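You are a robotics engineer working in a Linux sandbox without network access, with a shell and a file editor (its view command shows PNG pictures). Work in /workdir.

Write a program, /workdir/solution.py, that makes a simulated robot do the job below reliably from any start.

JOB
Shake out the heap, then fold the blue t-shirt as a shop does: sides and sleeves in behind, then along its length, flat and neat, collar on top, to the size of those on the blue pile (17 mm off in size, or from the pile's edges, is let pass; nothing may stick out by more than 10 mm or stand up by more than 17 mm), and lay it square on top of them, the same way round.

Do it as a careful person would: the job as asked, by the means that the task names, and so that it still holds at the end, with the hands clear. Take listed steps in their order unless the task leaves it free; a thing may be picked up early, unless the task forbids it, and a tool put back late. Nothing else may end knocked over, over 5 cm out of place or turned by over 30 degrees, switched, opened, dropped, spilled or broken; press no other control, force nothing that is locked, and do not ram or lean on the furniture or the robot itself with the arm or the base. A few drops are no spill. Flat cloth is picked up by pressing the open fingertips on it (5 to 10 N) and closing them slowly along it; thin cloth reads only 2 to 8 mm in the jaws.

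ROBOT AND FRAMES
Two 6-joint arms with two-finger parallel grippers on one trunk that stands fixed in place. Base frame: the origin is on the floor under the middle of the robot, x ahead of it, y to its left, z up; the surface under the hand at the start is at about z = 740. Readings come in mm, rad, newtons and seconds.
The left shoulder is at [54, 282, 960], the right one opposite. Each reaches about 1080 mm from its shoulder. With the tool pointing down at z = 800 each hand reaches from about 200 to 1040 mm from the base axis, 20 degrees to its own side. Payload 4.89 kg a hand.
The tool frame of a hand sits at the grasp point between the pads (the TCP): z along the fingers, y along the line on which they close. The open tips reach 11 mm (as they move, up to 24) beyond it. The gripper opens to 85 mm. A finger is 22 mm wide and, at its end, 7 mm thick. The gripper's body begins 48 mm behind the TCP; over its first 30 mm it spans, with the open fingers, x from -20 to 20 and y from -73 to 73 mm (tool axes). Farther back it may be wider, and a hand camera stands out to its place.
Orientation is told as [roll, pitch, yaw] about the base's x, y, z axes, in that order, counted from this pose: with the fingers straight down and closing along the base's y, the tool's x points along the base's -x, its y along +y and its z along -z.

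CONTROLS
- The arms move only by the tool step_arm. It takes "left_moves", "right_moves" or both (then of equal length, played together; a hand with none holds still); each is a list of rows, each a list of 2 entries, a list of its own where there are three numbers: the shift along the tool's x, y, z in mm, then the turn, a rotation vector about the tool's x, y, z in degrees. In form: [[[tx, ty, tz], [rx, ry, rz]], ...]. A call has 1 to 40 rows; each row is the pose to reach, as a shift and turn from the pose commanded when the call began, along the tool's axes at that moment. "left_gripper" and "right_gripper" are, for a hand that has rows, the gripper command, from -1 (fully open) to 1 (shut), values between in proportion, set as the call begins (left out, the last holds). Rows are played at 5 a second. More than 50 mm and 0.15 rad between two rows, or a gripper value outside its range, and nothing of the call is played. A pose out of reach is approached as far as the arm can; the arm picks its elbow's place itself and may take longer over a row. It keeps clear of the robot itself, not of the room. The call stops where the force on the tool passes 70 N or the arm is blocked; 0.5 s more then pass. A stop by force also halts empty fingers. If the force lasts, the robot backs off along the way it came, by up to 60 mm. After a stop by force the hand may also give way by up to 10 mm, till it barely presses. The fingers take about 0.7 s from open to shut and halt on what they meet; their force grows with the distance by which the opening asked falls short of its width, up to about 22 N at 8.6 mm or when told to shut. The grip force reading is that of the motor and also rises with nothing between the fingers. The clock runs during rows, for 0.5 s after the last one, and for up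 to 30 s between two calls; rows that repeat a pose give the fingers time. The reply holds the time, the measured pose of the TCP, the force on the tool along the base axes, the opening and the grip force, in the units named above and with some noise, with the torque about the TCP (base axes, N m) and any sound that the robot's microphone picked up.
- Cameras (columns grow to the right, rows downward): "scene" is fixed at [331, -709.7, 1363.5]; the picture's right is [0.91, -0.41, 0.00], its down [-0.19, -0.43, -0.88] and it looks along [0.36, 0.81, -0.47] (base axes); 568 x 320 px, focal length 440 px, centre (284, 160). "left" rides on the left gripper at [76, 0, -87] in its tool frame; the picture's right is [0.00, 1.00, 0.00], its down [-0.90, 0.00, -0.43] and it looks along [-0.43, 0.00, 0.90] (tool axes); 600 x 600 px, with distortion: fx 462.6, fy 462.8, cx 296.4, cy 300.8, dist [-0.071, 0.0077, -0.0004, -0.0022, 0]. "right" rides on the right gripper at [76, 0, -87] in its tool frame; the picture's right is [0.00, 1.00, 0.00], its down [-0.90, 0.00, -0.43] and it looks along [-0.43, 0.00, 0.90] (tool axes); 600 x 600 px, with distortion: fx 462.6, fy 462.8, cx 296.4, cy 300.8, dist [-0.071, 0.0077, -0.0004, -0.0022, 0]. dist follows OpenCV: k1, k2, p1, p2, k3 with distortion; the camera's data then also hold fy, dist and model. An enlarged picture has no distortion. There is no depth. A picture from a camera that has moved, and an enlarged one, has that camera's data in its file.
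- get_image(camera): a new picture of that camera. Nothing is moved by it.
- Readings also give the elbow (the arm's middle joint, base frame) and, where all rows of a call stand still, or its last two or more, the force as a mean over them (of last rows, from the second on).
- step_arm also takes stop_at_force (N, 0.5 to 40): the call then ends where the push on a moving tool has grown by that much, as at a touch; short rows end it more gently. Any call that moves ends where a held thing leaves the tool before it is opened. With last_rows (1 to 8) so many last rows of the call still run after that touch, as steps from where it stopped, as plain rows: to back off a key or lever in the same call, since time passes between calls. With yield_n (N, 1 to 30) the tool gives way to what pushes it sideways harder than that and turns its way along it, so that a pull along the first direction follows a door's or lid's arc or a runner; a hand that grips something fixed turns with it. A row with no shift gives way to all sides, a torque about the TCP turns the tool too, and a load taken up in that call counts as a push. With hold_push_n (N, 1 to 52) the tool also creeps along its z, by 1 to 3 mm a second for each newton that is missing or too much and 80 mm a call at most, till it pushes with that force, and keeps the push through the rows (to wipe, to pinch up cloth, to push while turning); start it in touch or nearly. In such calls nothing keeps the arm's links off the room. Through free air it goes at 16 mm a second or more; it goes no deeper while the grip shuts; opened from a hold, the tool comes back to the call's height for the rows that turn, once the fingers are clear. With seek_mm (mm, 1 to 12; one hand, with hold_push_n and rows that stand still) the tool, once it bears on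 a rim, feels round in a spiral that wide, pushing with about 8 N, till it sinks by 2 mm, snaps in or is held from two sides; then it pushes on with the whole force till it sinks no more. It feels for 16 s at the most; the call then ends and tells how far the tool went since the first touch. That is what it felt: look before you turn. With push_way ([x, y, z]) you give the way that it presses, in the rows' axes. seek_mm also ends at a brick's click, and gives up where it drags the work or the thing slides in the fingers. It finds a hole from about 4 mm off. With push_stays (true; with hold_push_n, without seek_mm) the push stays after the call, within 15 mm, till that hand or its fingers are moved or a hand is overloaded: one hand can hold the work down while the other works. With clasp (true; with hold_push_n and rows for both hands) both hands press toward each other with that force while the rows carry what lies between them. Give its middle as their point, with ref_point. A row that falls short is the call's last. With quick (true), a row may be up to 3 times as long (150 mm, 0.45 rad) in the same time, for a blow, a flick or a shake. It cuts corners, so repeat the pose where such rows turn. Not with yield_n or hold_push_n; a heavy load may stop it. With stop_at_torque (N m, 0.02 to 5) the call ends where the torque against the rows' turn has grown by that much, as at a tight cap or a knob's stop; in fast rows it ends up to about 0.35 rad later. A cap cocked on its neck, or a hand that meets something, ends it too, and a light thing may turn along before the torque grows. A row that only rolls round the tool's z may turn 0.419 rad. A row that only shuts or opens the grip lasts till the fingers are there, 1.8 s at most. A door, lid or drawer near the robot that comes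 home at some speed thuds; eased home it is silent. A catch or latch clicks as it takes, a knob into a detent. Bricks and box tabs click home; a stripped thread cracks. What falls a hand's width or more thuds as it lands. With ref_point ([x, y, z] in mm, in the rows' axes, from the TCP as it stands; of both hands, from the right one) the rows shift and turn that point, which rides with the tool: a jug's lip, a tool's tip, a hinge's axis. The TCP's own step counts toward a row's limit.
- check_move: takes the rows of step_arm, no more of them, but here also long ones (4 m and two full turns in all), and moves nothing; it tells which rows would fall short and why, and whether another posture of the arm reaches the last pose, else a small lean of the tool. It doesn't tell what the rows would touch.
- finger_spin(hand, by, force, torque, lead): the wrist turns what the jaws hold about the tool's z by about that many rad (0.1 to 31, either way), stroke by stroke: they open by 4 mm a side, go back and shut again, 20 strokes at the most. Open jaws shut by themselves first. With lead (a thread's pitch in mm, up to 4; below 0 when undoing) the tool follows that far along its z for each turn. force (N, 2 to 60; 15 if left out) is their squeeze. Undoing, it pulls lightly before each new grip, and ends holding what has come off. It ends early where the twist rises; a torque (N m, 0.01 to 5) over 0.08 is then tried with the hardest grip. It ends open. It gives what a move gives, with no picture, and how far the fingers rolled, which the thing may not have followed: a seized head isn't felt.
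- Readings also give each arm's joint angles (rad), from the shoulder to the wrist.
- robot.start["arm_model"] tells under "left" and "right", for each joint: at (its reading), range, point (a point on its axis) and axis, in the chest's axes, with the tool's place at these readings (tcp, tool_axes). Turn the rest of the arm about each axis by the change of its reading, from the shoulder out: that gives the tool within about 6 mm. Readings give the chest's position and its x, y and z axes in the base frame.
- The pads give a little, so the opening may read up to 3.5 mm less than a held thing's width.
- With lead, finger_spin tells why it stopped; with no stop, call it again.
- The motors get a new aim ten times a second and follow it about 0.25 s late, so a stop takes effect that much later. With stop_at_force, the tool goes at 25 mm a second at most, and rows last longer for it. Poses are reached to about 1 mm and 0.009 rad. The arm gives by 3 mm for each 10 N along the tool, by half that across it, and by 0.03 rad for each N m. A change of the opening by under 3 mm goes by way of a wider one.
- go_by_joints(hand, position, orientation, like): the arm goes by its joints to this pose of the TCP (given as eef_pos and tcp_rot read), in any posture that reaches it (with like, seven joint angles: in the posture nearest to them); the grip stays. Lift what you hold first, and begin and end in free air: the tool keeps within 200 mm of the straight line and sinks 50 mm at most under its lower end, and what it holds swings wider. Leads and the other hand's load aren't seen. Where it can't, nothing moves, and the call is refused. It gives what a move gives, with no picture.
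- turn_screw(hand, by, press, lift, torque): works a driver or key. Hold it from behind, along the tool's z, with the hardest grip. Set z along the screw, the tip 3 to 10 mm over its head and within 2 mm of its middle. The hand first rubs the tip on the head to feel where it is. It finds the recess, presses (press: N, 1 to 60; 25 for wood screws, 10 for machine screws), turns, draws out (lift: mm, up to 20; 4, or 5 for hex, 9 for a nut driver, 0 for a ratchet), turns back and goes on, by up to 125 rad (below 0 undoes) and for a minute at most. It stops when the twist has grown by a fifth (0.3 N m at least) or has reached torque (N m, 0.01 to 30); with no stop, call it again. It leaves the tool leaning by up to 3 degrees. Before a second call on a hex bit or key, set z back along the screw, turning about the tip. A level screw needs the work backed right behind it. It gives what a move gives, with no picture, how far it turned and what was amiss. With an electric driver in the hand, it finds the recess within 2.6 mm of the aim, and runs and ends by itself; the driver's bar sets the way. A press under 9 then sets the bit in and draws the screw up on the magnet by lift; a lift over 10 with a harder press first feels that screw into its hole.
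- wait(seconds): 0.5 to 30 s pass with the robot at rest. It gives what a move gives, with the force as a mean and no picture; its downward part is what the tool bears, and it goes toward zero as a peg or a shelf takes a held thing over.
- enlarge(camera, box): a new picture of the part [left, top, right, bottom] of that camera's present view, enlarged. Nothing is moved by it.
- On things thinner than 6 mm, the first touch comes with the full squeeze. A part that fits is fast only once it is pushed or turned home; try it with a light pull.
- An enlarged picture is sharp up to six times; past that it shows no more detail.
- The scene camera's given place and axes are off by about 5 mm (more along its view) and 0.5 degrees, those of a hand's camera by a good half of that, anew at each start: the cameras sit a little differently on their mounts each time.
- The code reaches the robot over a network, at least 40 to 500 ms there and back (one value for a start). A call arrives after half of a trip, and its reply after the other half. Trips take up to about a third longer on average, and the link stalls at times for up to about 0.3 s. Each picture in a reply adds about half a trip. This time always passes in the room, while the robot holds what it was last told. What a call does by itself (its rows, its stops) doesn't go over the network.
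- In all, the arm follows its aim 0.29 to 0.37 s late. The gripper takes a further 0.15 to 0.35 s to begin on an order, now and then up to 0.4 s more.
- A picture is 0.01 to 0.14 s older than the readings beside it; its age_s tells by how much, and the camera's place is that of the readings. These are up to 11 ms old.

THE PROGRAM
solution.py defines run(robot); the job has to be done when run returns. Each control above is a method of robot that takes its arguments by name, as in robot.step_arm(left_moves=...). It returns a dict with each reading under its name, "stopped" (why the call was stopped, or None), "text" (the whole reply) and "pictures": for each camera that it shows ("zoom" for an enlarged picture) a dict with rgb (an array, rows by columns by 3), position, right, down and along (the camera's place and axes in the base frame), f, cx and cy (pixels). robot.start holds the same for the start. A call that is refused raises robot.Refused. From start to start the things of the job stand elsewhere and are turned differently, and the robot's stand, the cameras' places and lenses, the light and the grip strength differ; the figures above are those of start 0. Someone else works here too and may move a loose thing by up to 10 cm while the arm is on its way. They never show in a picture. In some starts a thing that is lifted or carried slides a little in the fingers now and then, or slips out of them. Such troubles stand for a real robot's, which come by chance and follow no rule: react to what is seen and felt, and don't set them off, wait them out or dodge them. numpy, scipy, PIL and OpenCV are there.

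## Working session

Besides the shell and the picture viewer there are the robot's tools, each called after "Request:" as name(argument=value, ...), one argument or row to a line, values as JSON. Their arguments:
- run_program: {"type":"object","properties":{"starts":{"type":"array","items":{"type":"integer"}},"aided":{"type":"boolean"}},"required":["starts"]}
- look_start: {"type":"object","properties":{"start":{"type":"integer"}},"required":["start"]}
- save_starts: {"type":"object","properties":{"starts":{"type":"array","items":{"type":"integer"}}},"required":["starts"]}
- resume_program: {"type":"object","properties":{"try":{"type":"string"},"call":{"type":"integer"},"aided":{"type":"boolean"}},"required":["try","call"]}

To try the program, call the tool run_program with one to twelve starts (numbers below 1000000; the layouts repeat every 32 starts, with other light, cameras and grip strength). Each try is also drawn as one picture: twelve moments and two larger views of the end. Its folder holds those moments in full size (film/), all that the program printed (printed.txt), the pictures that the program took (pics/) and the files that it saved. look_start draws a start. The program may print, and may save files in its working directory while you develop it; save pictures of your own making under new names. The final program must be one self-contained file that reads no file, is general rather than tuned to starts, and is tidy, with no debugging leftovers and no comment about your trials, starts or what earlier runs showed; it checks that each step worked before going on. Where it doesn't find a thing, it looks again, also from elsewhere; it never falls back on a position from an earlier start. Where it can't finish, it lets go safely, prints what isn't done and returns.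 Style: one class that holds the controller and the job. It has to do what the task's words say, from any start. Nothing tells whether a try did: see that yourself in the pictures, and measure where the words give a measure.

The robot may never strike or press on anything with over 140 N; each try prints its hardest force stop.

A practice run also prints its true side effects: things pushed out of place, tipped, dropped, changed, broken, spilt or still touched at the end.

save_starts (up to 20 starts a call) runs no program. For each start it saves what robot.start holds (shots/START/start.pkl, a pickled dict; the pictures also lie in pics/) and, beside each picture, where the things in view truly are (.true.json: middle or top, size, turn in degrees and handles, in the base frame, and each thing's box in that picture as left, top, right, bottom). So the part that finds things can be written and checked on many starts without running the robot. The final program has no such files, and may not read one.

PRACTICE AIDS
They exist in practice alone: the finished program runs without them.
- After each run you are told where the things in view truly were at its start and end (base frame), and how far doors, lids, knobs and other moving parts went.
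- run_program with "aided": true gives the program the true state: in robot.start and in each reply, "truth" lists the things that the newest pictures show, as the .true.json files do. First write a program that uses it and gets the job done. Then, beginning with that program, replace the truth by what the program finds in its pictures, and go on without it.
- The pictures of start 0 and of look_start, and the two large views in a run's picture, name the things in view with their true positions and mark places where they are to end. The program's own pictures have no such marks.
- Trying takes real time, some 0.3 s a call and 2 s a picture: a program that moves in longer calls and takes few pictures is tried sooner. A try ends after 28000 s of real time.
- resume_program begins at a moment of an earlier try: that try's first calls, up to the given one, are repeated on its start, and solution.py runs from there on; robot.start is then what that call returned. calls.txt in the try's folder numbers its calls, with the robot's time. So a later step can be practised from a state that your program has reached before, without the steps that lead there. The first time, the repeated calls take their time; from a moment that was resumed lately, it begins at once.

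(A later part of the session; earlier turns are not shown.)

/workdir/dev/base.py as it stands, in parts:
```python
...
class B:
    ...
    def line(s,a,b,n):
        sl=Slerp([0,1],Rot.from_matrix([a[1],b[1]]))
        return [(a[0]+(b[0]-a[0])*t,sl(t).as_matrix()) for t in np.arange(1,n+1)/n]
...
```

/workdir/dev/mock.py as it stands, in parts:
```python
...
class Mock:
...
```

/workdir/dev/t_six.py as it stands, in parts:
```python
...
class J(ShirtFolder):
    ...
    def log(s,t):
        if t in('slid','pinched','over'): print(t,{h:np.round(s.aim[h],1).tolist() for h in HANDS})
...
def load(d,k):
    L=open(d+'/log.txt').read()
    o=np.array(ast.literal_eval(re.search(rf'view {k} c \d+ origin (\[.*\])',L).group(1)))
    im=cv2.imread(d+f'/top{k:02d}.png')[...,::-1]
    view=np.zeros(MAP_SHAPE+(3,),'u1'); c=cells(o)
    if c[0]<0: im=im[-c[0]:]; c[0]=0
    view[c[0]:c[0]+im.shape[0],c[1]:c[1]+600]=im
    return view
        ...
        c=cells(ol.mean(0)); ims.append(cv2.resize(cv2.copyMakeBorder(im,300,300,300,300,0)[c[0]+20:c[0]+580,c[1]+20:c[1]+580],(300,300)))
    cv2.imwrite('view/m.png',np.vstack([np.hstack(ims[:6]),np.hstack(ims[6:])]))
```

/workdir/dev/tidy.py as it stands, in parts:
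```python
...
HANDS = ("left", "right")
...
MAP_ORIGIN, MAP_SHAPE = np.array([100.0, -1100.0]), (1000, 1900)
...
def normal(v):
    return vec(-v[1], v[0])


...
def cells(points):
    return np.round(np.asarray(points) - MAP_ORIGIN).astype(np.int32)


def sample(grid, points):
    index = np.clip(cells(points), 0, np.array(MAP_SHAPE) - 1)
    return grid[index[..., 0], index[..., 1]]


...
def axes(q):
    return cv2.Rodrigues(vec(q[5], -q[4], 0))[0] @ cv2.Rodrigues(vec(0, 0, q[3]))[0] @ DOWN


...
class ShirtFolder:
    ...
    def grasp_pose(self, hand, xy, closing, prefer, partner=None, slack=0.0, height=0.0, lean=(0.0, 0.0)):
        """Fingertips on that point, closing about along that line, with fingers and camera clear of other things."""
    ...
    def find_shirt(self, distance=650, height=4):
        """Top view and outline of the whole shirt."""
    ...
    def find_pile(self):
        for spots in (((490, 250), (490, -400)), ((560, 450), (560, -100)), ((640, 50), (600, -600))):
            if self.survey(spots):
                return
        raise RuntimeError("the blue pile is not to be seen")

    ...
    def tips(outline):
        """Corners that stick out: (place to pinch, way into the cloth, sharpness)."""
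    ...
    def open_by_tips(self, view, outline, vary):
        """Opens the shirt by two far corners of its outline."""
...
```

View /workdir/view/g24.png

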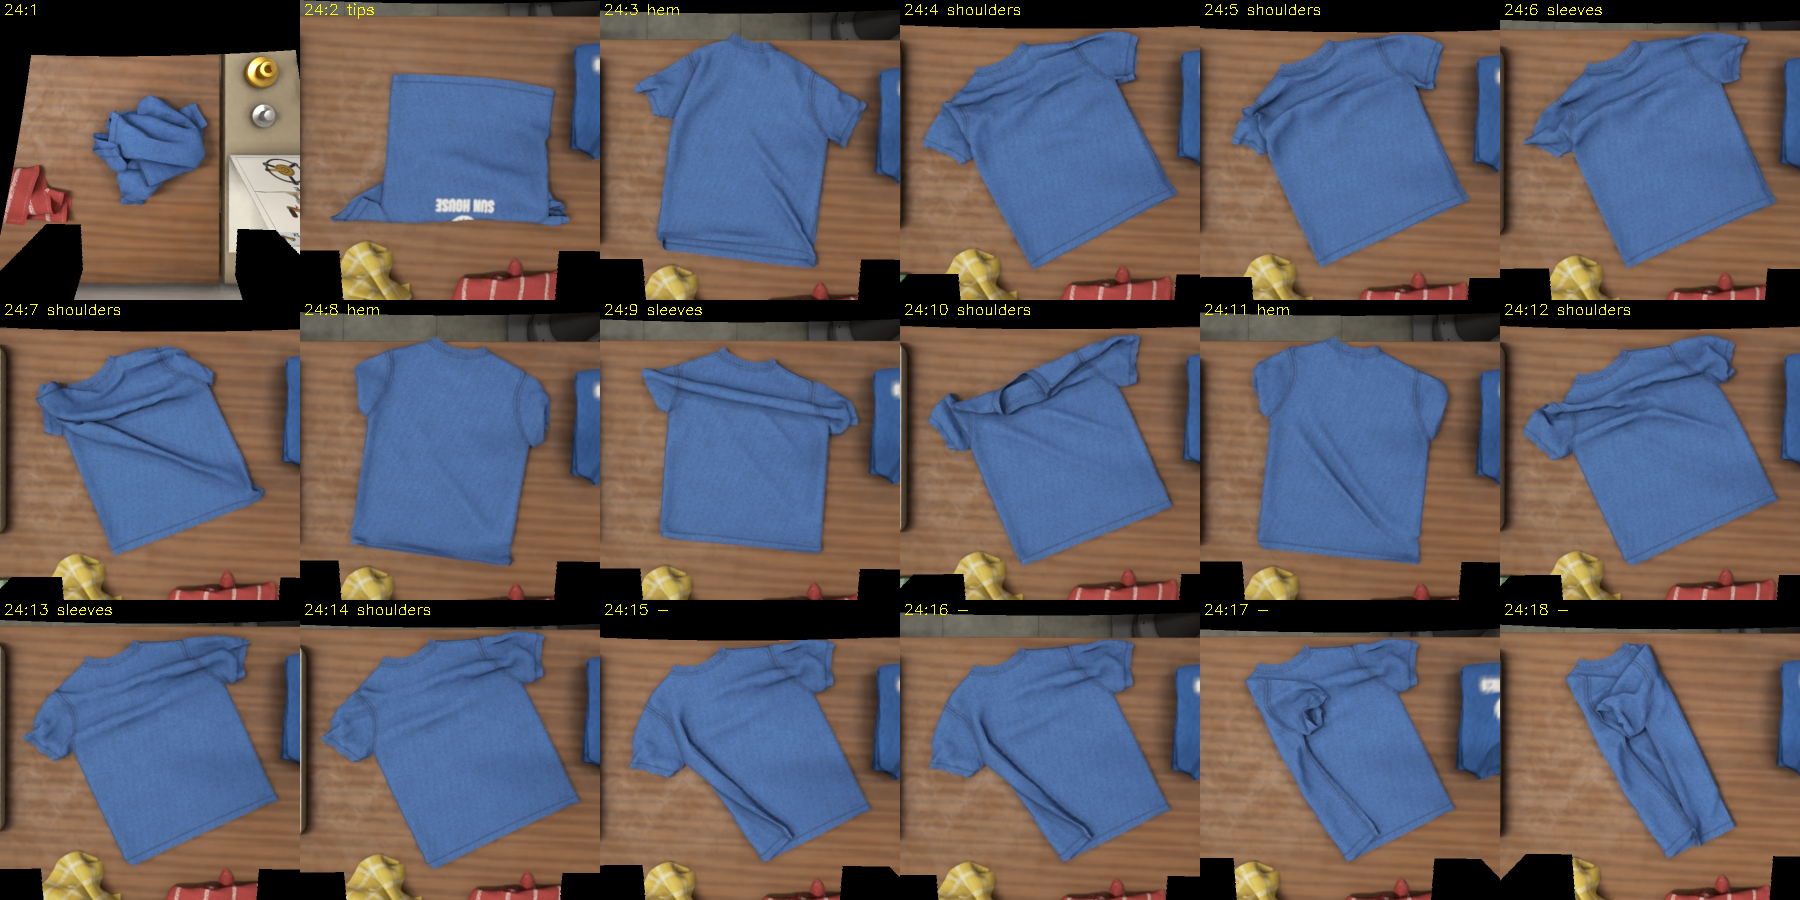

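View /workdir/view/g27.png

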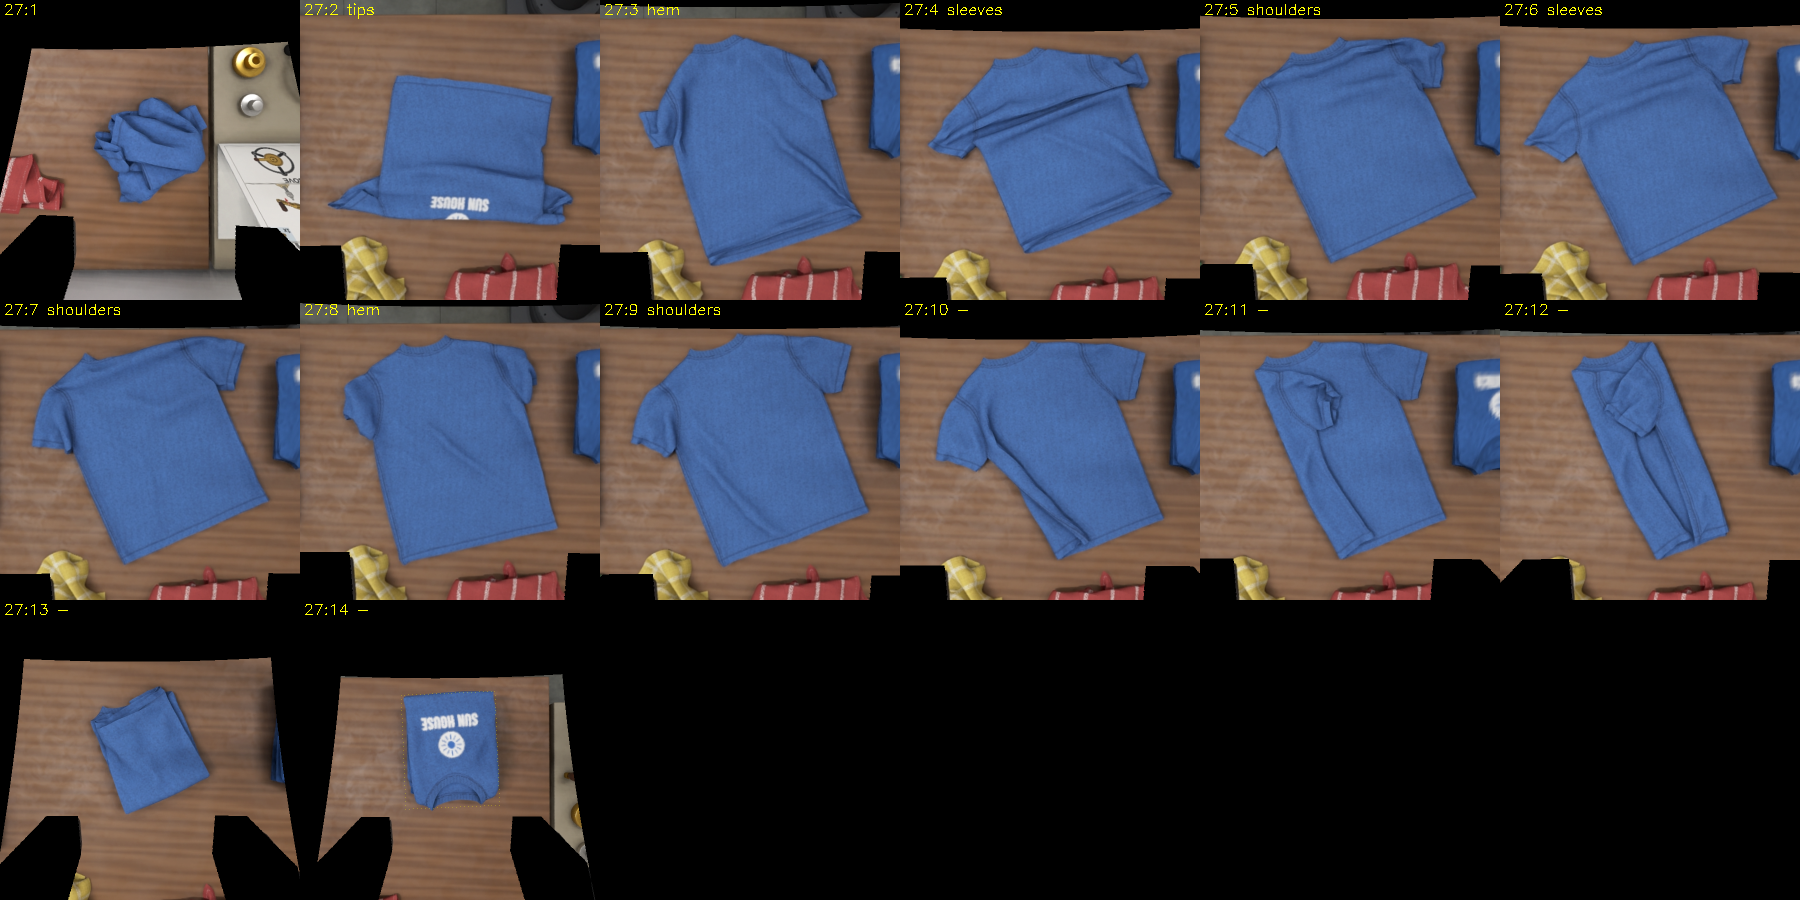

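```bash
cd /workdir && cat > dev/replay.py <<'EOF'
"""Rebuilds a job's map from a try's own pictures."""
import sys,glob,re,json,cv2,numpy as np,pickle,ast
sys.path.insert(0,'dev')
from t_six import *
def pic_of(f):
    j=json.load(open(f[:-4]+'.json')); j['rgb']=cv2.imread(f)[...,::-1].copy(); return j
def pics(d): return [f for f in sorted(glob.glob(d+'/pics/*.png')) if not f.endswith('scene.png') and '/000_' not in f]
def surveyed(d):
    j=J(Mock(None)); j.log=lambda *a:None; j.show_survey=lambda *a:None
    fs=pics(d); it=iter(fs); j.picture=lambda h:pic_of(next(it)); mv=j.move; j.move=lambda *a,**k:True
    j.find_pile(); view,ol=j.find_shirt(450); j.move=mv; del j.picture
    return j,view,ol
EOF
cat > dev/t_first.py <<'EOF'
from replay import *
ims=[]
for d in sys.argv[1:]:
    j,view,ol=surveyed(d); tips=j.tips(ol); got=[]
    j.open_by_points=lambda v,o,t:got.append(t); j.open_by_tips(view,ol,False)
    c=cells(ol.mean(0)); im=cv2.resize(view[c[0]-150:c[0]+150,c[1]-150:c[1]+150,::-1],None,fx=1.5,fy=1.5,interpolation=cv2.INTER_CUBIC)
    P=lambda p:tuple(int(x) for x in ((np.array(p[:2])-MAP_ORIGIN-c+150)*1.5)[::-1])
    for p,inw,sh in tips:
        ok=[j.grasp_pose(h,p,normal(inw),0,slack=.3) is not None for h in HANDS]
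        cv2.circle(im,P(p),4,(0,255,0) if any(ok) else (0,0,255),-1); cv2.putText(im,f'{sh:.2f} r{sample(j.room,p):.0f}',P(p),0,.45,(0,255,255),1)
    for q in got[0].values():
        y=axes(q)[:2,1]*20; cv2.line(im,P(q[:2]-y),P(q[:2]+y),(255,255,255),2)
    cv2.putText(im,d[-6:],(3,14),0,.5,(0,255,255),1); ims.append(im)
while len(ims)%4: ims.append(ims[0]*0)
cv2.imwrite('view/m.png',np.vstack([np.hstack(ims[i:i+4]) for i in range(0,len(ims),4)]))
EOF
PYTHONPATH=dev python3 dev/t_first.py runs/030_start{19,23,26,16,17,18,24,27}; grep -H -B1 -A3 -E "clings (left|right) ([4-9][0-9]{2}|[0-9]{4}|[0-9]+ ([4-9][0-9]{2}|[0-9]{4}))" runs/030_start*/log.txt | grep -E "clings" | awk '{print $1,$3,$4,$5}' | grep -v " 0 0$" | cut -c10- | tr '\n' ';'
```

```text
start24/log.txt: left 0 963;start24/log.txt: left 0 954;start24/log.txt: left 0 987;start24/log.txt: left 0 970;start24/log.txt: left 0 972;start24/log.txt: left 0 988;start24/log.txt: left 0 976;start24/log.txt: left 0 982;start27/log.txt: left 0 651;start27/log.txt: left 0 575;start27/log.txt: left 0 662;start27/log.txt: left 0 549;start27/log.txt: left 0 863;start27/log.txt: left 0 815;start27/log.txt: left 0 748;start27/log.txt: left 0 756;start27/log.txt: left 0 832;start27/log.txt: left 0 823;start27/log.txt: left 0 907;start27/log.txt: left 0 930;start27/log.txt: left 670 0;start27/log.txt- right 0 73;start27/log.txt: left 624 0;start27/log.txt- right 0 86;start27/log.txt: left 626 0;start27/log.txt- right 0 115;start27/log.txt: left 685 0;start27/log.txt- right 0 102;Traceback (most recent call last):
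  File "/workdir/dev/t_first.py", line 1, in <module>
    from replay import *
  File "/workdir/dev/replay.py", line 2, in <module>
    import sys,glob,re,json,cv2,numpy as np,pickle,ast
ModuleNotFoundError: No module named 'cv2'
```

View /workdir/view/m.png

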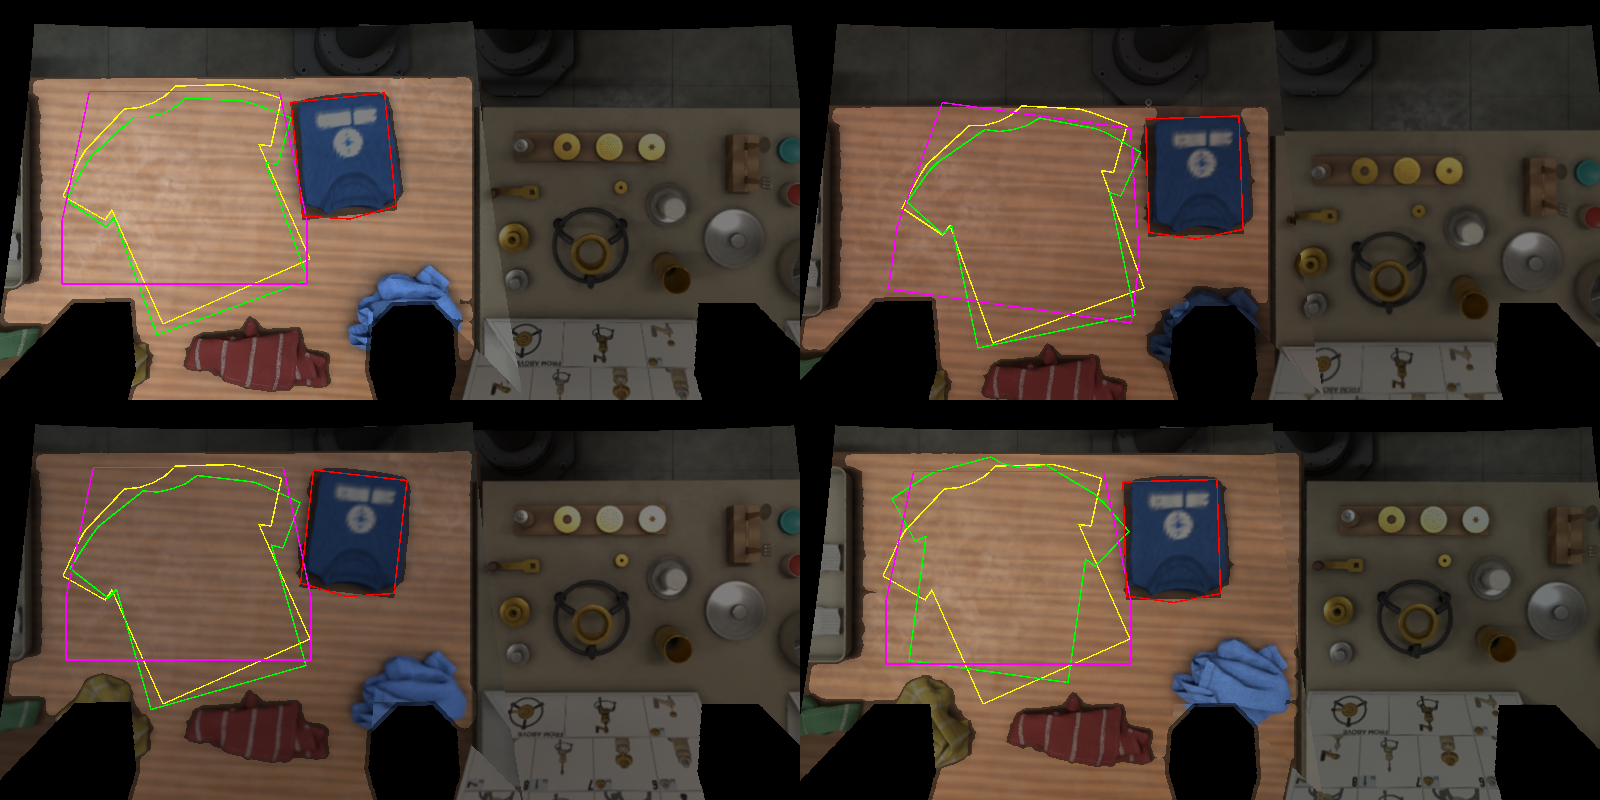

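```bash
cd /workdir && python3 dev/t_first.py runs/030_start{19,23,26,16,17,18,24,27}
```

```text
(no output)
```

View /workdir/view/m.png

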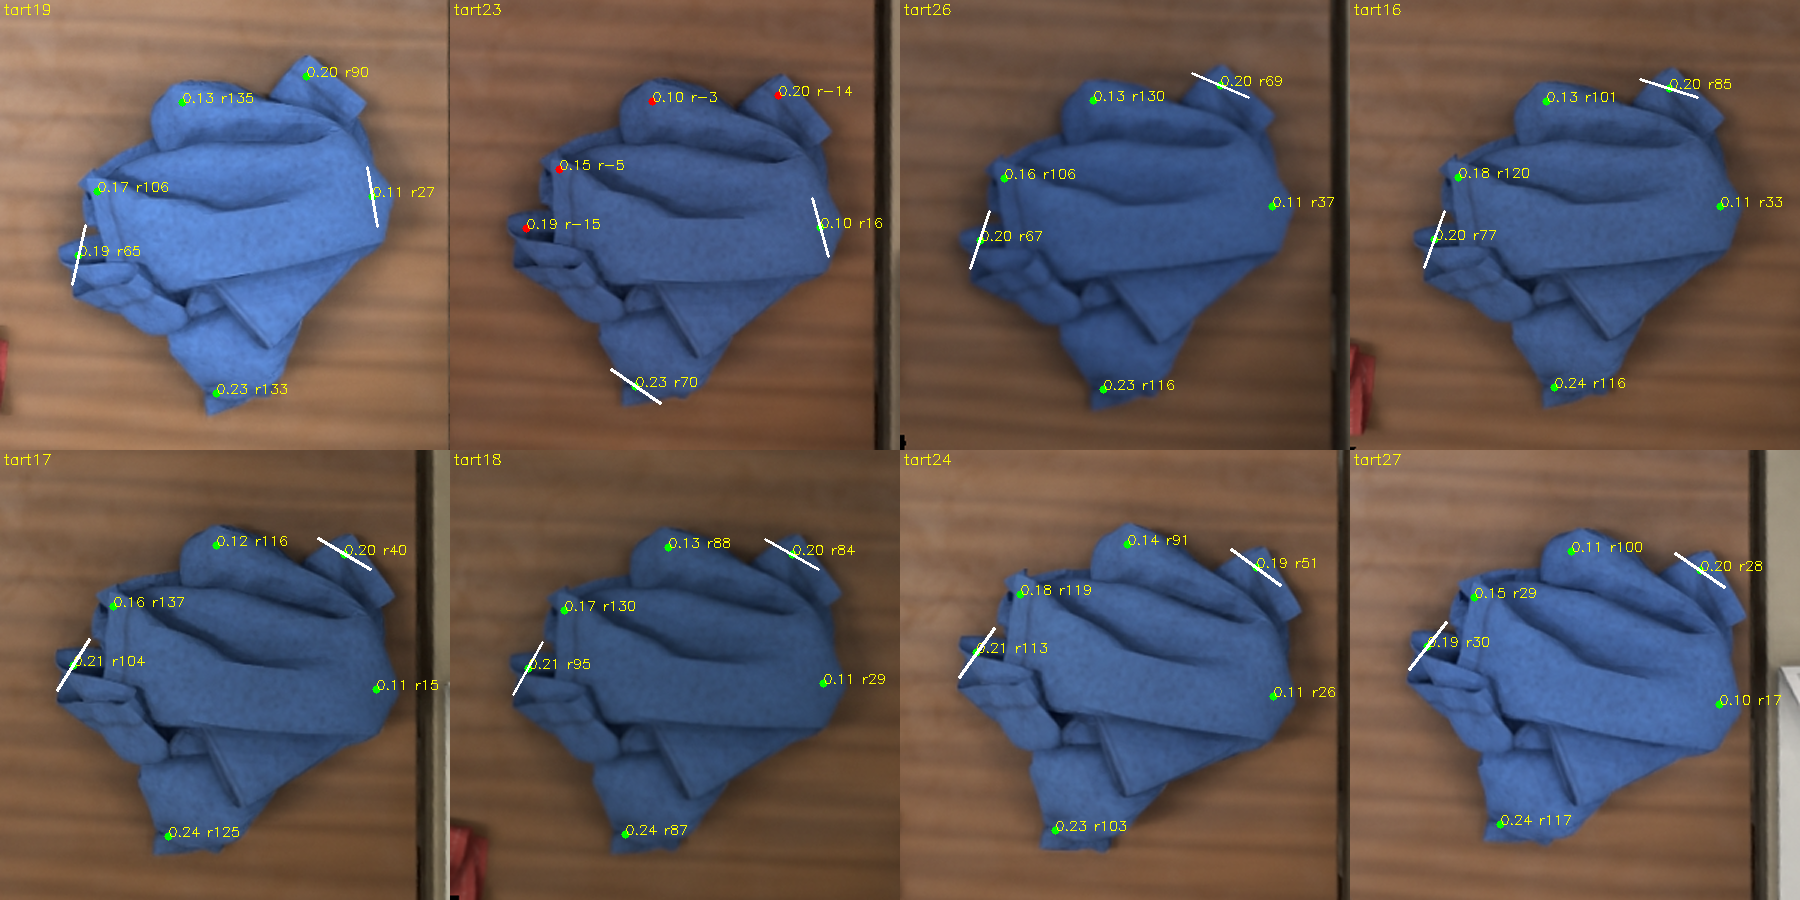

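```bash
cd /workdir && python3 - <<'EOF'
import glob,cv2,json,numpy as np
ims=[]
for s in (24,27):
    prev=0
    for f in sorted(glob.glob(f'runs/030_start{s}/pics/*_left.png')):
        j=json.load(open(f[:-4]+'.json'))
        if j['along'][0]<0.7: continue
        im=cv2.imread(f); b,g,r=np.moveaxis(im.astype(float),-1,0); m=((b>1.15*r+3)&(b>1.04*g))[335:470]
        n=max(m[:,60:200].sum(),m[:,-200:-60].sum())
        k=int(f.split('/')[-1][:3])
        if n>300 and k>prev+25:
            prev=k; im=im.copy(); cv2.rectangle(im,(60,335),(200,470),(0,255,255)); cv2.rectangle(im,(400,335),(540,470),(0,255,255))
            print(f,n,np.round(j['position']),np.round(j['along'],2), np.median(im[335:470][m],0)); ims.append(cv2.resize(im,(400,400),interpolation=cv2.INTER_AREA))
cv2.imwrite('view/m.png',np.hstack(ims[:5]))
EOF
grep -vE "clings|changed|survey" runs/030_start26/log.txt | sed -E 's/ r[0-9]+ / /; s/\.([0-9][0-9])[0-9]+/.\1/g; s/ origin.*//; s/ w[0-9.]+ g[0-9.]+//g' | sed -n 12,75p | cut -c1-190
```

```text
runs/030_start24/pics/136_left.png 963 [ 382. -317. 1057.] [ 0.8  -0.07 -0.59] [64. 53. 50.]
runs/030_start24/pics/303_left.png 972 [ 382. -320. 1057.] [ 0.8  -0.07 -0.6 ] [54. 45. 42.]
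runs/030_start24/pics/429_left.png 341 [ 374.  -53. 1045.] [ 0.86 -0.   -0.5 ] [60. 51. 48.]
runs/030_start27/pics/110_left.png 651 [ 380. -383. 1061.] [ 0.8   0.01 -0.6 ] [56. 46. 45.]
runs/030_start27/pics/173_left.png 863 [ 384. -375. 1070.] [ 0.77 -0.   -0.64] [62. 52. 50.]
runs/030_start27/pics/234_left.png 832 [ 385. -374. 1064.] [ 0.77 -0.   -0.64] [60. 49. 48.]
runs/030_start27/pics/341_left.png 670 [ 374.  -28. 1047.] [ 0.86  0.01 -0.5 ] [62. 52. 50.]
[82s c35] taut 319 l:[314, -414, 481] L0.92 F[1.0, -2.7, -0.1] r:[427, -713, 485] L0.01 F[-0.9, 2.3, 0.4]
[96s c39] laid l:[635, -304, 14] L0.12 F[2.7, -6.1, -0.3] r:[737, -589, 10] L0.00 F[-2.0, 6.0, 0.8]
[103s c44] step hem l:[600, -307, 263] L0.60 F[0.3, 0.4, -0.5] r:[598, -582, 260] L0.60 F[0.1, 0.1, -0.5]
    view 3 c 46
    fit 0.5 0.59
    as laid True
    yoke 0.7 None None
    hem at (145, -145)
[124s c54] pinched l:[667, -342, 7] L0.64 F[-0.4, 1.5, 6.6] r:[520, -697, 2] L0.01 F[-1.2, 1.0, 7.1]
[132s c56] taut 415 l:[300, -369, 485] L1.16 F[0.7, -1.1, -0.2] r:[441, -759, 486] L0.00 F[-0.1, 0.4, -0.4]
[141s c60] laid l:[618, -257, 41] L0.00 F[0.6, 0.4, -0.4] r:[756, -635, 41] L0.00 F[0.4, 0.8, -0.7]
[148s c65] step hem l:[601, -266, 257] L0.60 F[-0.7, -0.3, 0.3] r:[600, -629, 259] L0.60 F[-0.5, -0.1, -1.2]
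    view 4 c 67
    fit 0.35 0.7
    as laid False
    yoke 0.7 None None
[169s c73] pinched l:[634, -245, 1] L0.01 F[0.4, -1.1, 6.7] r:[596, -705, 2] L0.01 F[1.8, 0.7, 6.3]
[172s c75] pinched anew l:[634, -245, 1] L0.01 F[0.2, -1.0, 5.8] r:[596, -705, 2] L0.01 F[-0.4, 0.0, 5.5]
[178s c77] taut 500 l:[396, -281, 517] L0.42 F[-0.5, -1.2, 0.5] r:[393, -779, 517] L0.00 F[-0.1, 2.1, 0.0]
[183s c80] taut 500 l:[391, -280, 517] L0.42 F[0.1, -3.0, 0.7] r:[394, -782, 521] L0.00 F[-0.1, 2.3, -0.6]
[193s c84] laid l:[646, -294, 7] L0.12 F[0.3, -0.3, 0.4] r:[647, -770, 9] L0.00 F[0.6, -1.2, 1.1]
[201s c89] step tips l:[600, -329, 257] L0.60 F[1.0, 0.1, 0.8] r:[600, -729, 258] L0.60 F[-0.5, 1.4, -0.5]
    view 5 c 91
    fit 0.27 0.54
[219s c97] pinched l:[640, -294, 1] L0.07 F[1.1, 1.1, 5.4] r:[644, -770, 2] L0.00 F[0.1, 0.1, 6.1]
[225s c99] taut 500 l:[392, -276, 518] L0.40 F[0.0, -1.8, -1.1] r:[396, -779, 518] L0.00 F[0.0, 1.0, -0.9]
[229s c102] taut 500 l:[394, -280, 518] L0.40 F[0.1, -2.3, 1.0] r:[395, -782, 517] L0.00 F[0.1, 2.9, -0.4]
[239s c106] laid l:[649, -294, 8] L0.12 F[-0.6, 0.3, 0.5] r:[646, -768, 7] L0.00 F[0.4, 0.7, 0.7]
[246s c111] step tips l:[601, -328, 258] L0.60 F[-0.2, 0.7, -0.5] r:[601, -729, 257] L0.60 F[1.1, -0.4, 0.8]
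    view 6 c 113
    fit 0.34 0.61
[265s c119] pinched l:[641, -299, 6] L0.22 F[0.3, -2.0, 5.8] r:[418, -451, 2] L0.00 F[0.3, -0.4, 5.9]
[274s c121] taut 300 l:[319, -422, 485] L0.88 F[-0.6, -1.4, -0.3] r:[422, -701, 486] L0.00 F[-0.6, 0.5, 0.2]
[287s c125] laid l:[638, -311, 8] L0.16 F[-1.2, -1.6, 2.7] r:[737, -583, 7] L0.00 F[-0.2, 0.7, 1.3]
[295s c130] step hem l:[600, -315, 256] L0.60 F[0.1, 0.0, 0.0] r:[602, -569, 258] L0.60 F[0.9, 0.0, 0.2]
    view 7 c 132
    fit 0.5 0.64
    as laid True
    yoke 0.7 None None
    cuffs [318.94 201.76 360.67 202.34] True
[316s c138] pinched l:[386, -375, 4] L0.26 F[0.2, -0.6, 6.2] r:[476, -746, 3] L0.01 F[0.1, -1.4, 5.1]
[319s c140] pinched anew l:[386, -375, 4] L0.26 F[0.4, -1.0, 7.1] r:[476, -746, 3] L0.01 F[0.3, 0.1, 6.5]
[323s c142] drawn l:[374, -333, 19] L0.11 F[0.5, -4.1, 0.7] r:[510, -776, 20] L0.01 F[-1.0, 3.3, -1.3]
[332s c148] step sleeves l:[501, -352, 261] L0.46 F[0.5, -0.5, 0.9] r:[501, -753, 260] L0.60 F[0.7, 0.4, -0.6]
    view 8 c 150
    fit 0.58 0.71
    as laid True
    yoke 0.7 None None
    shoulders [ 392.    145.    366.51 -145.  ]
[350s c156] pinched l:[368, -422, 3] L0.23 F[-1.2, 1.2, 6.1] r:[441, -705, 2] L0.01 F[1.8, 0.3, 6.8]
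[356s c158] taut 323 l:[573, -313, 447] L0.56 F[1.2, -2.3, -0.1] r:[708, -605, 447] L0.00 F[-1.1, 2.2, -0.4]
[371s c162] laid l:[283, -450, 7] L0.67 F[4.2, -8.0, 1.2] r:[405, -728, 8] L0.00 F[-2.5, 7.6, 2.7]
[379s c167] step shoulders l:[500, -447, 258] L0.46 F[0.8, -0.3, 0.1] r:[501, -719, 257] L0.60 F[0.2, 0.1, 0.5]
    view 9 c 169
    fit 0.65 0.87
    yoke 0.71 [405.16  10.15] -4.87
    hem at (145, -145)
[397s c175] pinched l:[571, -313, 2] L0.00 F[-1.5, 1.0, 7.4] r:[731, -556, 2] L0.00 F[-1.0, -1.0, 6.9]
[403s c177] taut 321 l:[315, -412, 483] L0.92 F[0.1, -1.6, -1.2] r:[427, -713, 485] L0.00 F[-0.5, 1.6, -0.2]
[416s c181] laid l:[637, -303, 7] L0.12 F[1.3, -3.6, 1.2] r:[736, -592, 9] L0.00 F[-1.3, 3.3, 1.1]
[424s c186] step hem l:[599, -306, 256] L0.60 F[-0.7, -0.2, 0.5] r:[601, -583, 258] L0.60 F[0.2, 0.4, 0.1]
    view 10 c 188
    fit 0.47 0.89
    yoke 0.82 [395.25  11.56] 1.28
```

View /workdir/view/m.png

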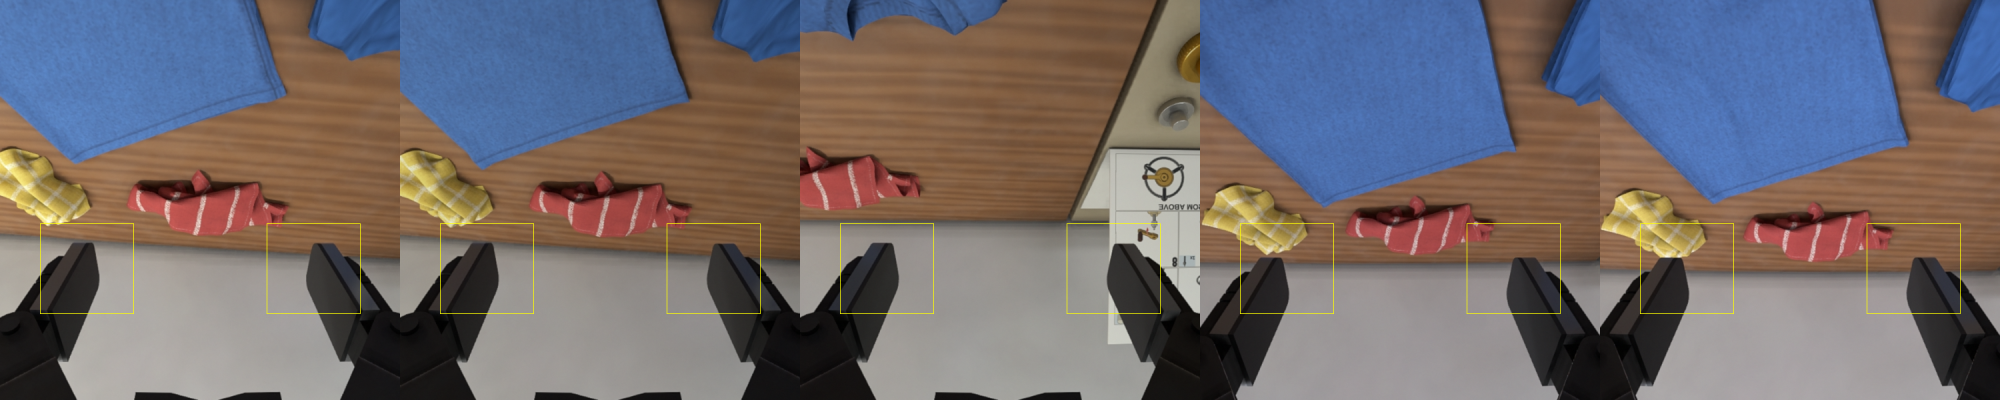

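```bash
cd /workdir && cat > dev/t_laid.py <<'EOF'
import re,glob,numpy as np,ast,sys
P=r'(\w):\[(.*?)\] L([\d.]+) F\[(.*?)\] w([\d.]+)'
for d in sorted(glob.glob(sys.argv[1])):
    L=open(d+'/log.txt').read().split('\n'); row=None
    for i,l in enumerate(L):
        if '] taut' in l: taut=l
        if '] laid' in l: laid=l
        if '] step shoulders' in l and 'taut' in dir():
            t=re.findall(P,taut); a=re.findall(P,laid)
            pos=lambda m:np.array([ast.literal_eval(x[1]) for x in m]); sp=lambda p:np.linalg.norm(p[0,:2]-p[1,:2])
            nxt=[x for x in L[i+1:i+8] if x.strip().startswith(('view','sleeves [','fit'))]
            k=re.search(r'view (\d+)',nxt[0])[1] if nxt else '-'; sl=[x for x in nxt if 'sleeves' in x]
            print(d[-3:],'v'+k,'taut',round(sp(pos(t))),'L',t[0][2],t[1][2],'| laid',round(sp(pos(a))),pos(a)[0,:2],pos(a)[1,:2],'L',a[0][2],a[1][2],'F',a[0][3].split(',')[1],'|',[x.strip()[4:] for x in nxt if 'fit' in x][:1],re.sub(r'\.\d*','',sl[0].split('hem')[0].strip()[8:]) if sl else '')
EOF
python3 dev/t_laid.py 'runs/030_start*'; python3 dev/t_laid.py 'runs/027_start*'; sed -n 1,12p dev/t_height.py; grep -A1 -B4 SHORT runs/030_start23/log.txt | cut -c1-330
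```

```text
t16 v5 taut 311 L 0.48 0.01 | laid 301 [ 297 -354] [ 380 -643] L 0.45 0.00 F  -1.4 | ['0.9 1.0'] [2811 6293] [207 243]
t16 v7 taut 315 L 0.47 0.01 | laid 306 [ 293 -356] [ 380 -649] L 0.45 0.00 F  -1.4 | ['1.0 1.0'] [4949 6020] [229  244]
t17 v5 taut 320 L 0.54 0.00 | laid 309 [ 330 -374] [ 436 -664] L 0.33 0.00 F  -0.2 | ['1.0 1.0'] [7680 6888] [256 248 ]
t17 v17 taut 316 L 0.54 0.00 | laid 308 [ 330 -373] [ 434 -663] L 0.33 0.00 F  -1.0 | ['1.0 1.0'] [6941 4701] [247 224]
t18 v5 taut 317 L 0.52 0.01 | laid 306 [ 340 -372] [ 449 -658] L 0.29 0.00 F  -0.7 | ['0.98 0.99'] [5198 6507] [229 244]
t18 v16 taut 318 L 0.54 0.00 | laid 308 [ 332 -372] [ 439 -661] L 0.31 0.00 F  -1.6 | ['1.0 1.0'] [7568 6664] [254 247]
t19 v14 taut 322 L 0.60 0.00 | laid 308 [ 331 -438] [ 457 -719] L 0.41 0.00 F  -2.7 | ['0.53 1.0'] 
t19 v- taut 321 L 0.64 0.00 | laid 303 [ 320 -445] [ 442 -722] L 0.47 0.00 F  -5.3 | [] 
t20 v4 taut 320 L 0.42 0.00 | laid 310 [ 305 -340] [ 392 -638] L 0.33 0.00 F  -0.4 | ['1.0 1.0'] [5387 5494] [239 233]
t21 v4 taut 321 L 0.34 0.00 | laid 307 [ 331 -284] [ 434 -573] L 0.12 0.00 F  -0.2 | ['1.0 1.0'] [6793 6446] [249 244]
t22 v5 taut 319 L 0.14 0.00 | laid 307 [ 295 -227] [ 400 -516] L 0.12 0.00 F  -0.4 | ['0.9 1.0'] [6409 6675] [248 244]
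t24 v4 taut 320 L 0.44 0.00 | laid 303 [ 286 -402] [ 410 -679] L 0.63 0.00 F  -4.1 | ['0.72 1.0'] 
t24 v5 taut 315 L 0.46 0.00 | laid 302 [ 280 -406] [ 401 -683] L 0.69 0.00 F  -6.9 | ['0.5 1.0'] 
t24 v7 taut 318 L 0.46 0.00 | laid 303 [ 281 -404] [ 402 -682] L 0.69 0.00 F  -7.4 | ['0.27 0.87'] 
t24 v10 taut 316 L 0.46 0.00 | laid 303 [ 280 -405] [ 404 -682] L 0.68 0.00 F  -4.6 | ['0.32 1.0'] 
t24 v12 taut 321 L 0.46 0.00 | laid 303 [ 282 -404] [ 405 -681] L 0.66 0.00 F  -5.7 | ['0.47 1.0'] 
t24 v14 taut 321 L 0.46 0.00 | laid 303 [ 282 -404] [ 405 -681] L 0.66 0.00 F  -5.7 | ['0.85 1.0'] [6563 6579] [246 244]
t25 v5 taut 316 L 0.31 0.01 | laid 307 [ 333 -305] [ 458 -585] L 0.18 0.00 F  -1.0 | ['0.88 0.97'] [4448 5664] [223 240]
t26 v9 taut 322 L 0.56 0.00 | laid 304 [ 283 -450] [ 405 -728] L 0.67 0.00 F  -8.0 | ['0.65 0.87'] 
t26 v12 taut 322 L 0.56 0.00 | laid 303 [ 277 -448] [ 401 -725] L 0.72 0.00 F  -5.8 | ['0.15 1.0'] 
t26 v13 taut 315 L 0.60 0.01 | laid 297 [ 277 -459] [ 392 -733] L 0.75 0.00 F  -8.5 | ['0.15 1.0'] 
t26 v15 taut 317 L 0.56 0.00 | laid 307 [ 280 -445] [ 403 -726] L 0.70 0.00 F  -0.2 | ['0.48 1.0'] 
t26 v- taut 316 L 0.58 0.00 | laid 302 [ 278 -454] [ 400 -730] L 0.73 0.00 F  -4.9 | [] 
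t27 v5 taut 292 L 0.54 0.00 | laid 279 [ 357 -374] [ 453 -636] L 0.24 0.00 F  -1.1 | ['0.6 1.0'] 
t27 v7 taut 318 L 0.54 0.01 | laid 307 [ 335 -368] [ 435 -658] L 0.29 0.00 F  -2.2 | ['0.52 1.0'] 
t27 v9 taut 317 L 0.54 0.00 | laid 305 [ 339 -367] [ 443 -654] L 0.29 0.00 F  0.9 | ['1.0 1.0'] [5577 6591] [235 244]
160 v4 taut 322 L 0.44 0.00 | laid 314 [ 304 -311] [ 369 -618] L 0.32 0.00 F  -0.2 | ['0.5 1.0'] 
160 v5 taut 316 L 0.48 0.00 | laid 315 [ 283 -315] [ 348 -623] L 0.48 0.00 F  -1.2 | ['0.45 1.0'] 
160 v8 taut 317 L 0.45 0.00 | laid 312 [ 294 -319] [ 362 -624] L 0.40 0.00 F  -2.4 | ['0.97 0.93'] [6438 6884] [243  249]
161 v5 taut 312 L 0.34 0.01 | laid 306 [ 294 -298] [ 381 -591] L 0.34 0.00 F  -1.2 | ['1.0 1.0'] [5599 6082] [244 237]
164 v5 taut 317 L 0.46 0.00 | laid 309 [ 302 -313] [ 364 -616] L 0.36 0.00 F  -1.9 | ['0.98 0.99'] [7383 6872] [254  247]
165 v5 taut 313 L 0.01 0.00 | laid 309 [274 -48] [ 397 -332] L 0.00 0.00 F  -1.3 | ['1.0 1.0'] [7396 6849] [250 247]
166 v5 taut 319 L 0.04 0.00 | laid 316 [ 247 -195] [ 335 -498] L 0.22 0.06 F  -2.3 | ['1.0 1.0'] [6794 6793] [252 248]
167 v5 taut 318 L 0.16 0.00 | laid 313 [ 245 -253] [ 331 -554] L 0.50 0.00 F  -1.9 | ['1.0 1.0'] [7812 6486] [255 242 ]
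168 v5 taut 309 L 0.39 0.00 | laid 306 [ 337 -289] [ 418 -584] L 0.12 0.00 F  -0.9 | ['0.92 1.0'] [6439  403] [240 175]
168 v8 taut 316 L 0.44 0.00 | laid 310 [ 337 -274] [ 399 -578] L 0.08 0.00 F  -1.4 | ['0.92 1.0'] [6638 1215] [251 178]
168 v11 taut 325 L 0.46 0.00 | laid 316 [ 331 -281] [ 396 -590] L 0.10 0.00 F  0.0 | ['1.0 0.99'] [4344 6112] [209 238]
169 v5 taut 318 L 0.00 0.00 | laid 314 [284  79] [ 393 -216] L 0.00 0.00 F  -1.2 | ['1.0 1.0'] [7324 7030] [255 249]
169 v- taut 312 L 0.01 0.00 | laid 308 [270  72] [ 374 -218] L 0.00 0.00 F  -2.8 | [] 
170 v5 taut 316 L 0.06 0.01 | laid 308 [ 260 -172] [ 325 -473] L 0.06 0.12 F  -0.8 | ['1.0 1.0'] [7081 6567] [250 245]
174 v5 taut 317 L 0.23 0.01 | laid 309 [ 345 -143] [ 389 -449] L 0.00 0.00 F  -2.2 | ['1.0 1.0'] [7446 6855] [254 247]
175 v5 taut 306 L 0.16 0.01 | laid 302 [ 294 -268] [ 419 -543] L 0.22 0.00 F  -2.1 | ['0.97 0.96'] [6639 3233] [249 211]
175 v6 taut 319 L 0.16 0.00 | laid 312 [ 291 -265] [ 417 -550] L 0.24 0.00 F  -1.3 | ['0.9 1.0'] [4682 5868] [221 236]
import sys,json; sys.path.insert(0,'dev')
from t_six import *
def pic(f):
    d=json.load(open(f[:-4]+'.json')); d['rgb']=cv2.imread(f)[...,::-1].copy(); return d
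ims=[]
for s in sys.argv[2:]:
    d=f'runs/{sys.argv[1]}_start{s}'; L=open(d+'/log.txt').read()
    fs=sorted(f for f in glob.glob(d+'/pics/*.png') if 'scene' not in f)
    A,B,C=map(pic,fs[-3:])
    m=re.findall(r'pile \[\s*([-\d.]+)\s+([-\d.]+)\s*\] ([-\d.]+)',L)[-1]; fr=(vec(float(m[0]),float(m[1])),heading(np.radians(float(m[2]))))
    u,w=np.meshgrid(np.arange(135,-135,-.75),np.arange(120,-120,-.75),indexing='ij'); P=to_table(fr,np.stack([u,w],-1))
    hs=np.arange(36,90,1.); sc=[]
    changed left 0.02 0.01
    changed right 0.0 0.01
[609s r5756 c270] pinched l:[750, -223, 6] L0.34 F[0.5, -2.0, 5.2] w2.4 g34.4 r:[481, -315, 2] L0.01 F[-1.3, 0.7, 7.0] w4.0 g11.0
[612s r5798 c272] pinched anew l:[750, -223, 6] L0.34 F[-0.5, -2.3, 6.5] w2.4 g34.7 r:[481, -316, 2] L0.01 F[0.9, -0.9, 5.2] w3.2 g26.5
    SHORT c 273 None ['left hand out of reach, approached as far as the arm can: row 11 (row 11: joint 3 at its end (1 is at the shoulder); short by 12.0 mm and 0.017 rad)']
    SHORT c 274 None ['left hand out of reach, approached as far as the arm can: row 1 (row 1: joint 3 at its end (1 is at the shoulder); short by 9.0 mm and 0.017 rad)']
[616s r5865 c274] put down l:[769, -386, 411] L1.15 F[-1.2, 0.3, -0.9] w2.4 g34.8 r:[499, -482, 418] L0.01 F[-0.3, 0.3, -0.2] w3.2 g25.8
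```

```bash
cd /workdir && python3 - <<'EOF'
import pickle,glob,json,numpy as np
s=pickle.load(open('shots/9/start.pkl','rb'))
for h in ('left','right'): print(h,np.round(s['arm_model'][h]['range'],2).tolist())
# camera yaw of the right hand in the pictures that step_arm returns during the drapes
for st,lo,hi in ((26,10,22),(26,155,163),(24,58,64),(17,76,80)):
    out=[]
    for f in sorted(glob.glob(f'runs/030_start{st}/pics/*_right.json')):
        j=json.load(open(f)); out.append((f.split('/')[-1][:3],np.round(j['position']).tolist(),round(float(np.arctan2(-j['right'][0],j['right'][1])),2)))
    print(st,len(out),list(j.keys()))
    break
EOF
ls runs/030_start26/ runs/030_start26/film | head -40; sed -n 155,166p runs/030_start26/calls.txt; sed -n 76,82p runs/030_start17/calls.txt; python3 dev/t_height.py 030 16 17 18 20 21 22 24 25 27
```

```text
left [[-2.97, 2.97], [-1.66, 1.95], [0.0, 0.0], [0.03, 2.86], [-1.15, 4.76], [-2.97, 2.97], [-3.05, 3.05]]
right [[-2.97, 2.97], [-1.66, 1.95], [0.0, 0.0], [0.03, 2.86], [-1.15, 4.76], [-2.97, 2.97], [-3.05, 3.05]]
26 53 ['position', 'right', 'down', 'along', 'f', 'cx', 'cy', 'fy', 'dist', 'model', 'age_s']
runs/030_start26/:
calls.txt
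film
film.png
log.txt
pics
printed.txt
solution.py
survey00.png
top01.png
top02.png
top03.png
top04.png
top05.png
top06.png
top07.png
top08.png
top09.png
top10.png
top11.png
top12.png
top13.png
top14.png
top15.png
top16.png

runs/030_start26/film:
00_0s.png
01_25s.png
02_63s.png
03_91s.png
04_141s.png
05_178s.png
06_252s.png
07_323s.png
08_452s.png
09_565s.png
10_752s.png
11_762s.png
155 348.2 s step_arm
156 350.2 s step_arm
157 354.8 s step_arm
158 356.3 s step_arm
159 357.3 s step_arm
160 360.3 s step_arm
161 362.3 s step_arm
162 370.6 s step_arm
163 372.7 s step_arm
164 374.6 s step_arm
165 379.4 s step_arm
166 379.6 s get_image
76 159.8 s step_arm
77 161.9 s step_arm
78 163.9 s step_arm
79 168.4 s step_arm
80 170.0 s step_arm
81 171.8 s step_arm
82 176.1 s step_armTraceback (most recent call last):
  File "/workdir/dev/t_height.py", line 24, in <module>
    top=re.findall(r'RESULT true top (\S+)',L)[-1]
        ~~~~~~~~~~~~~~~~~~~~~~~~~~~~~~~~~~~~~~^^^^
IndexError: list index out of range
```

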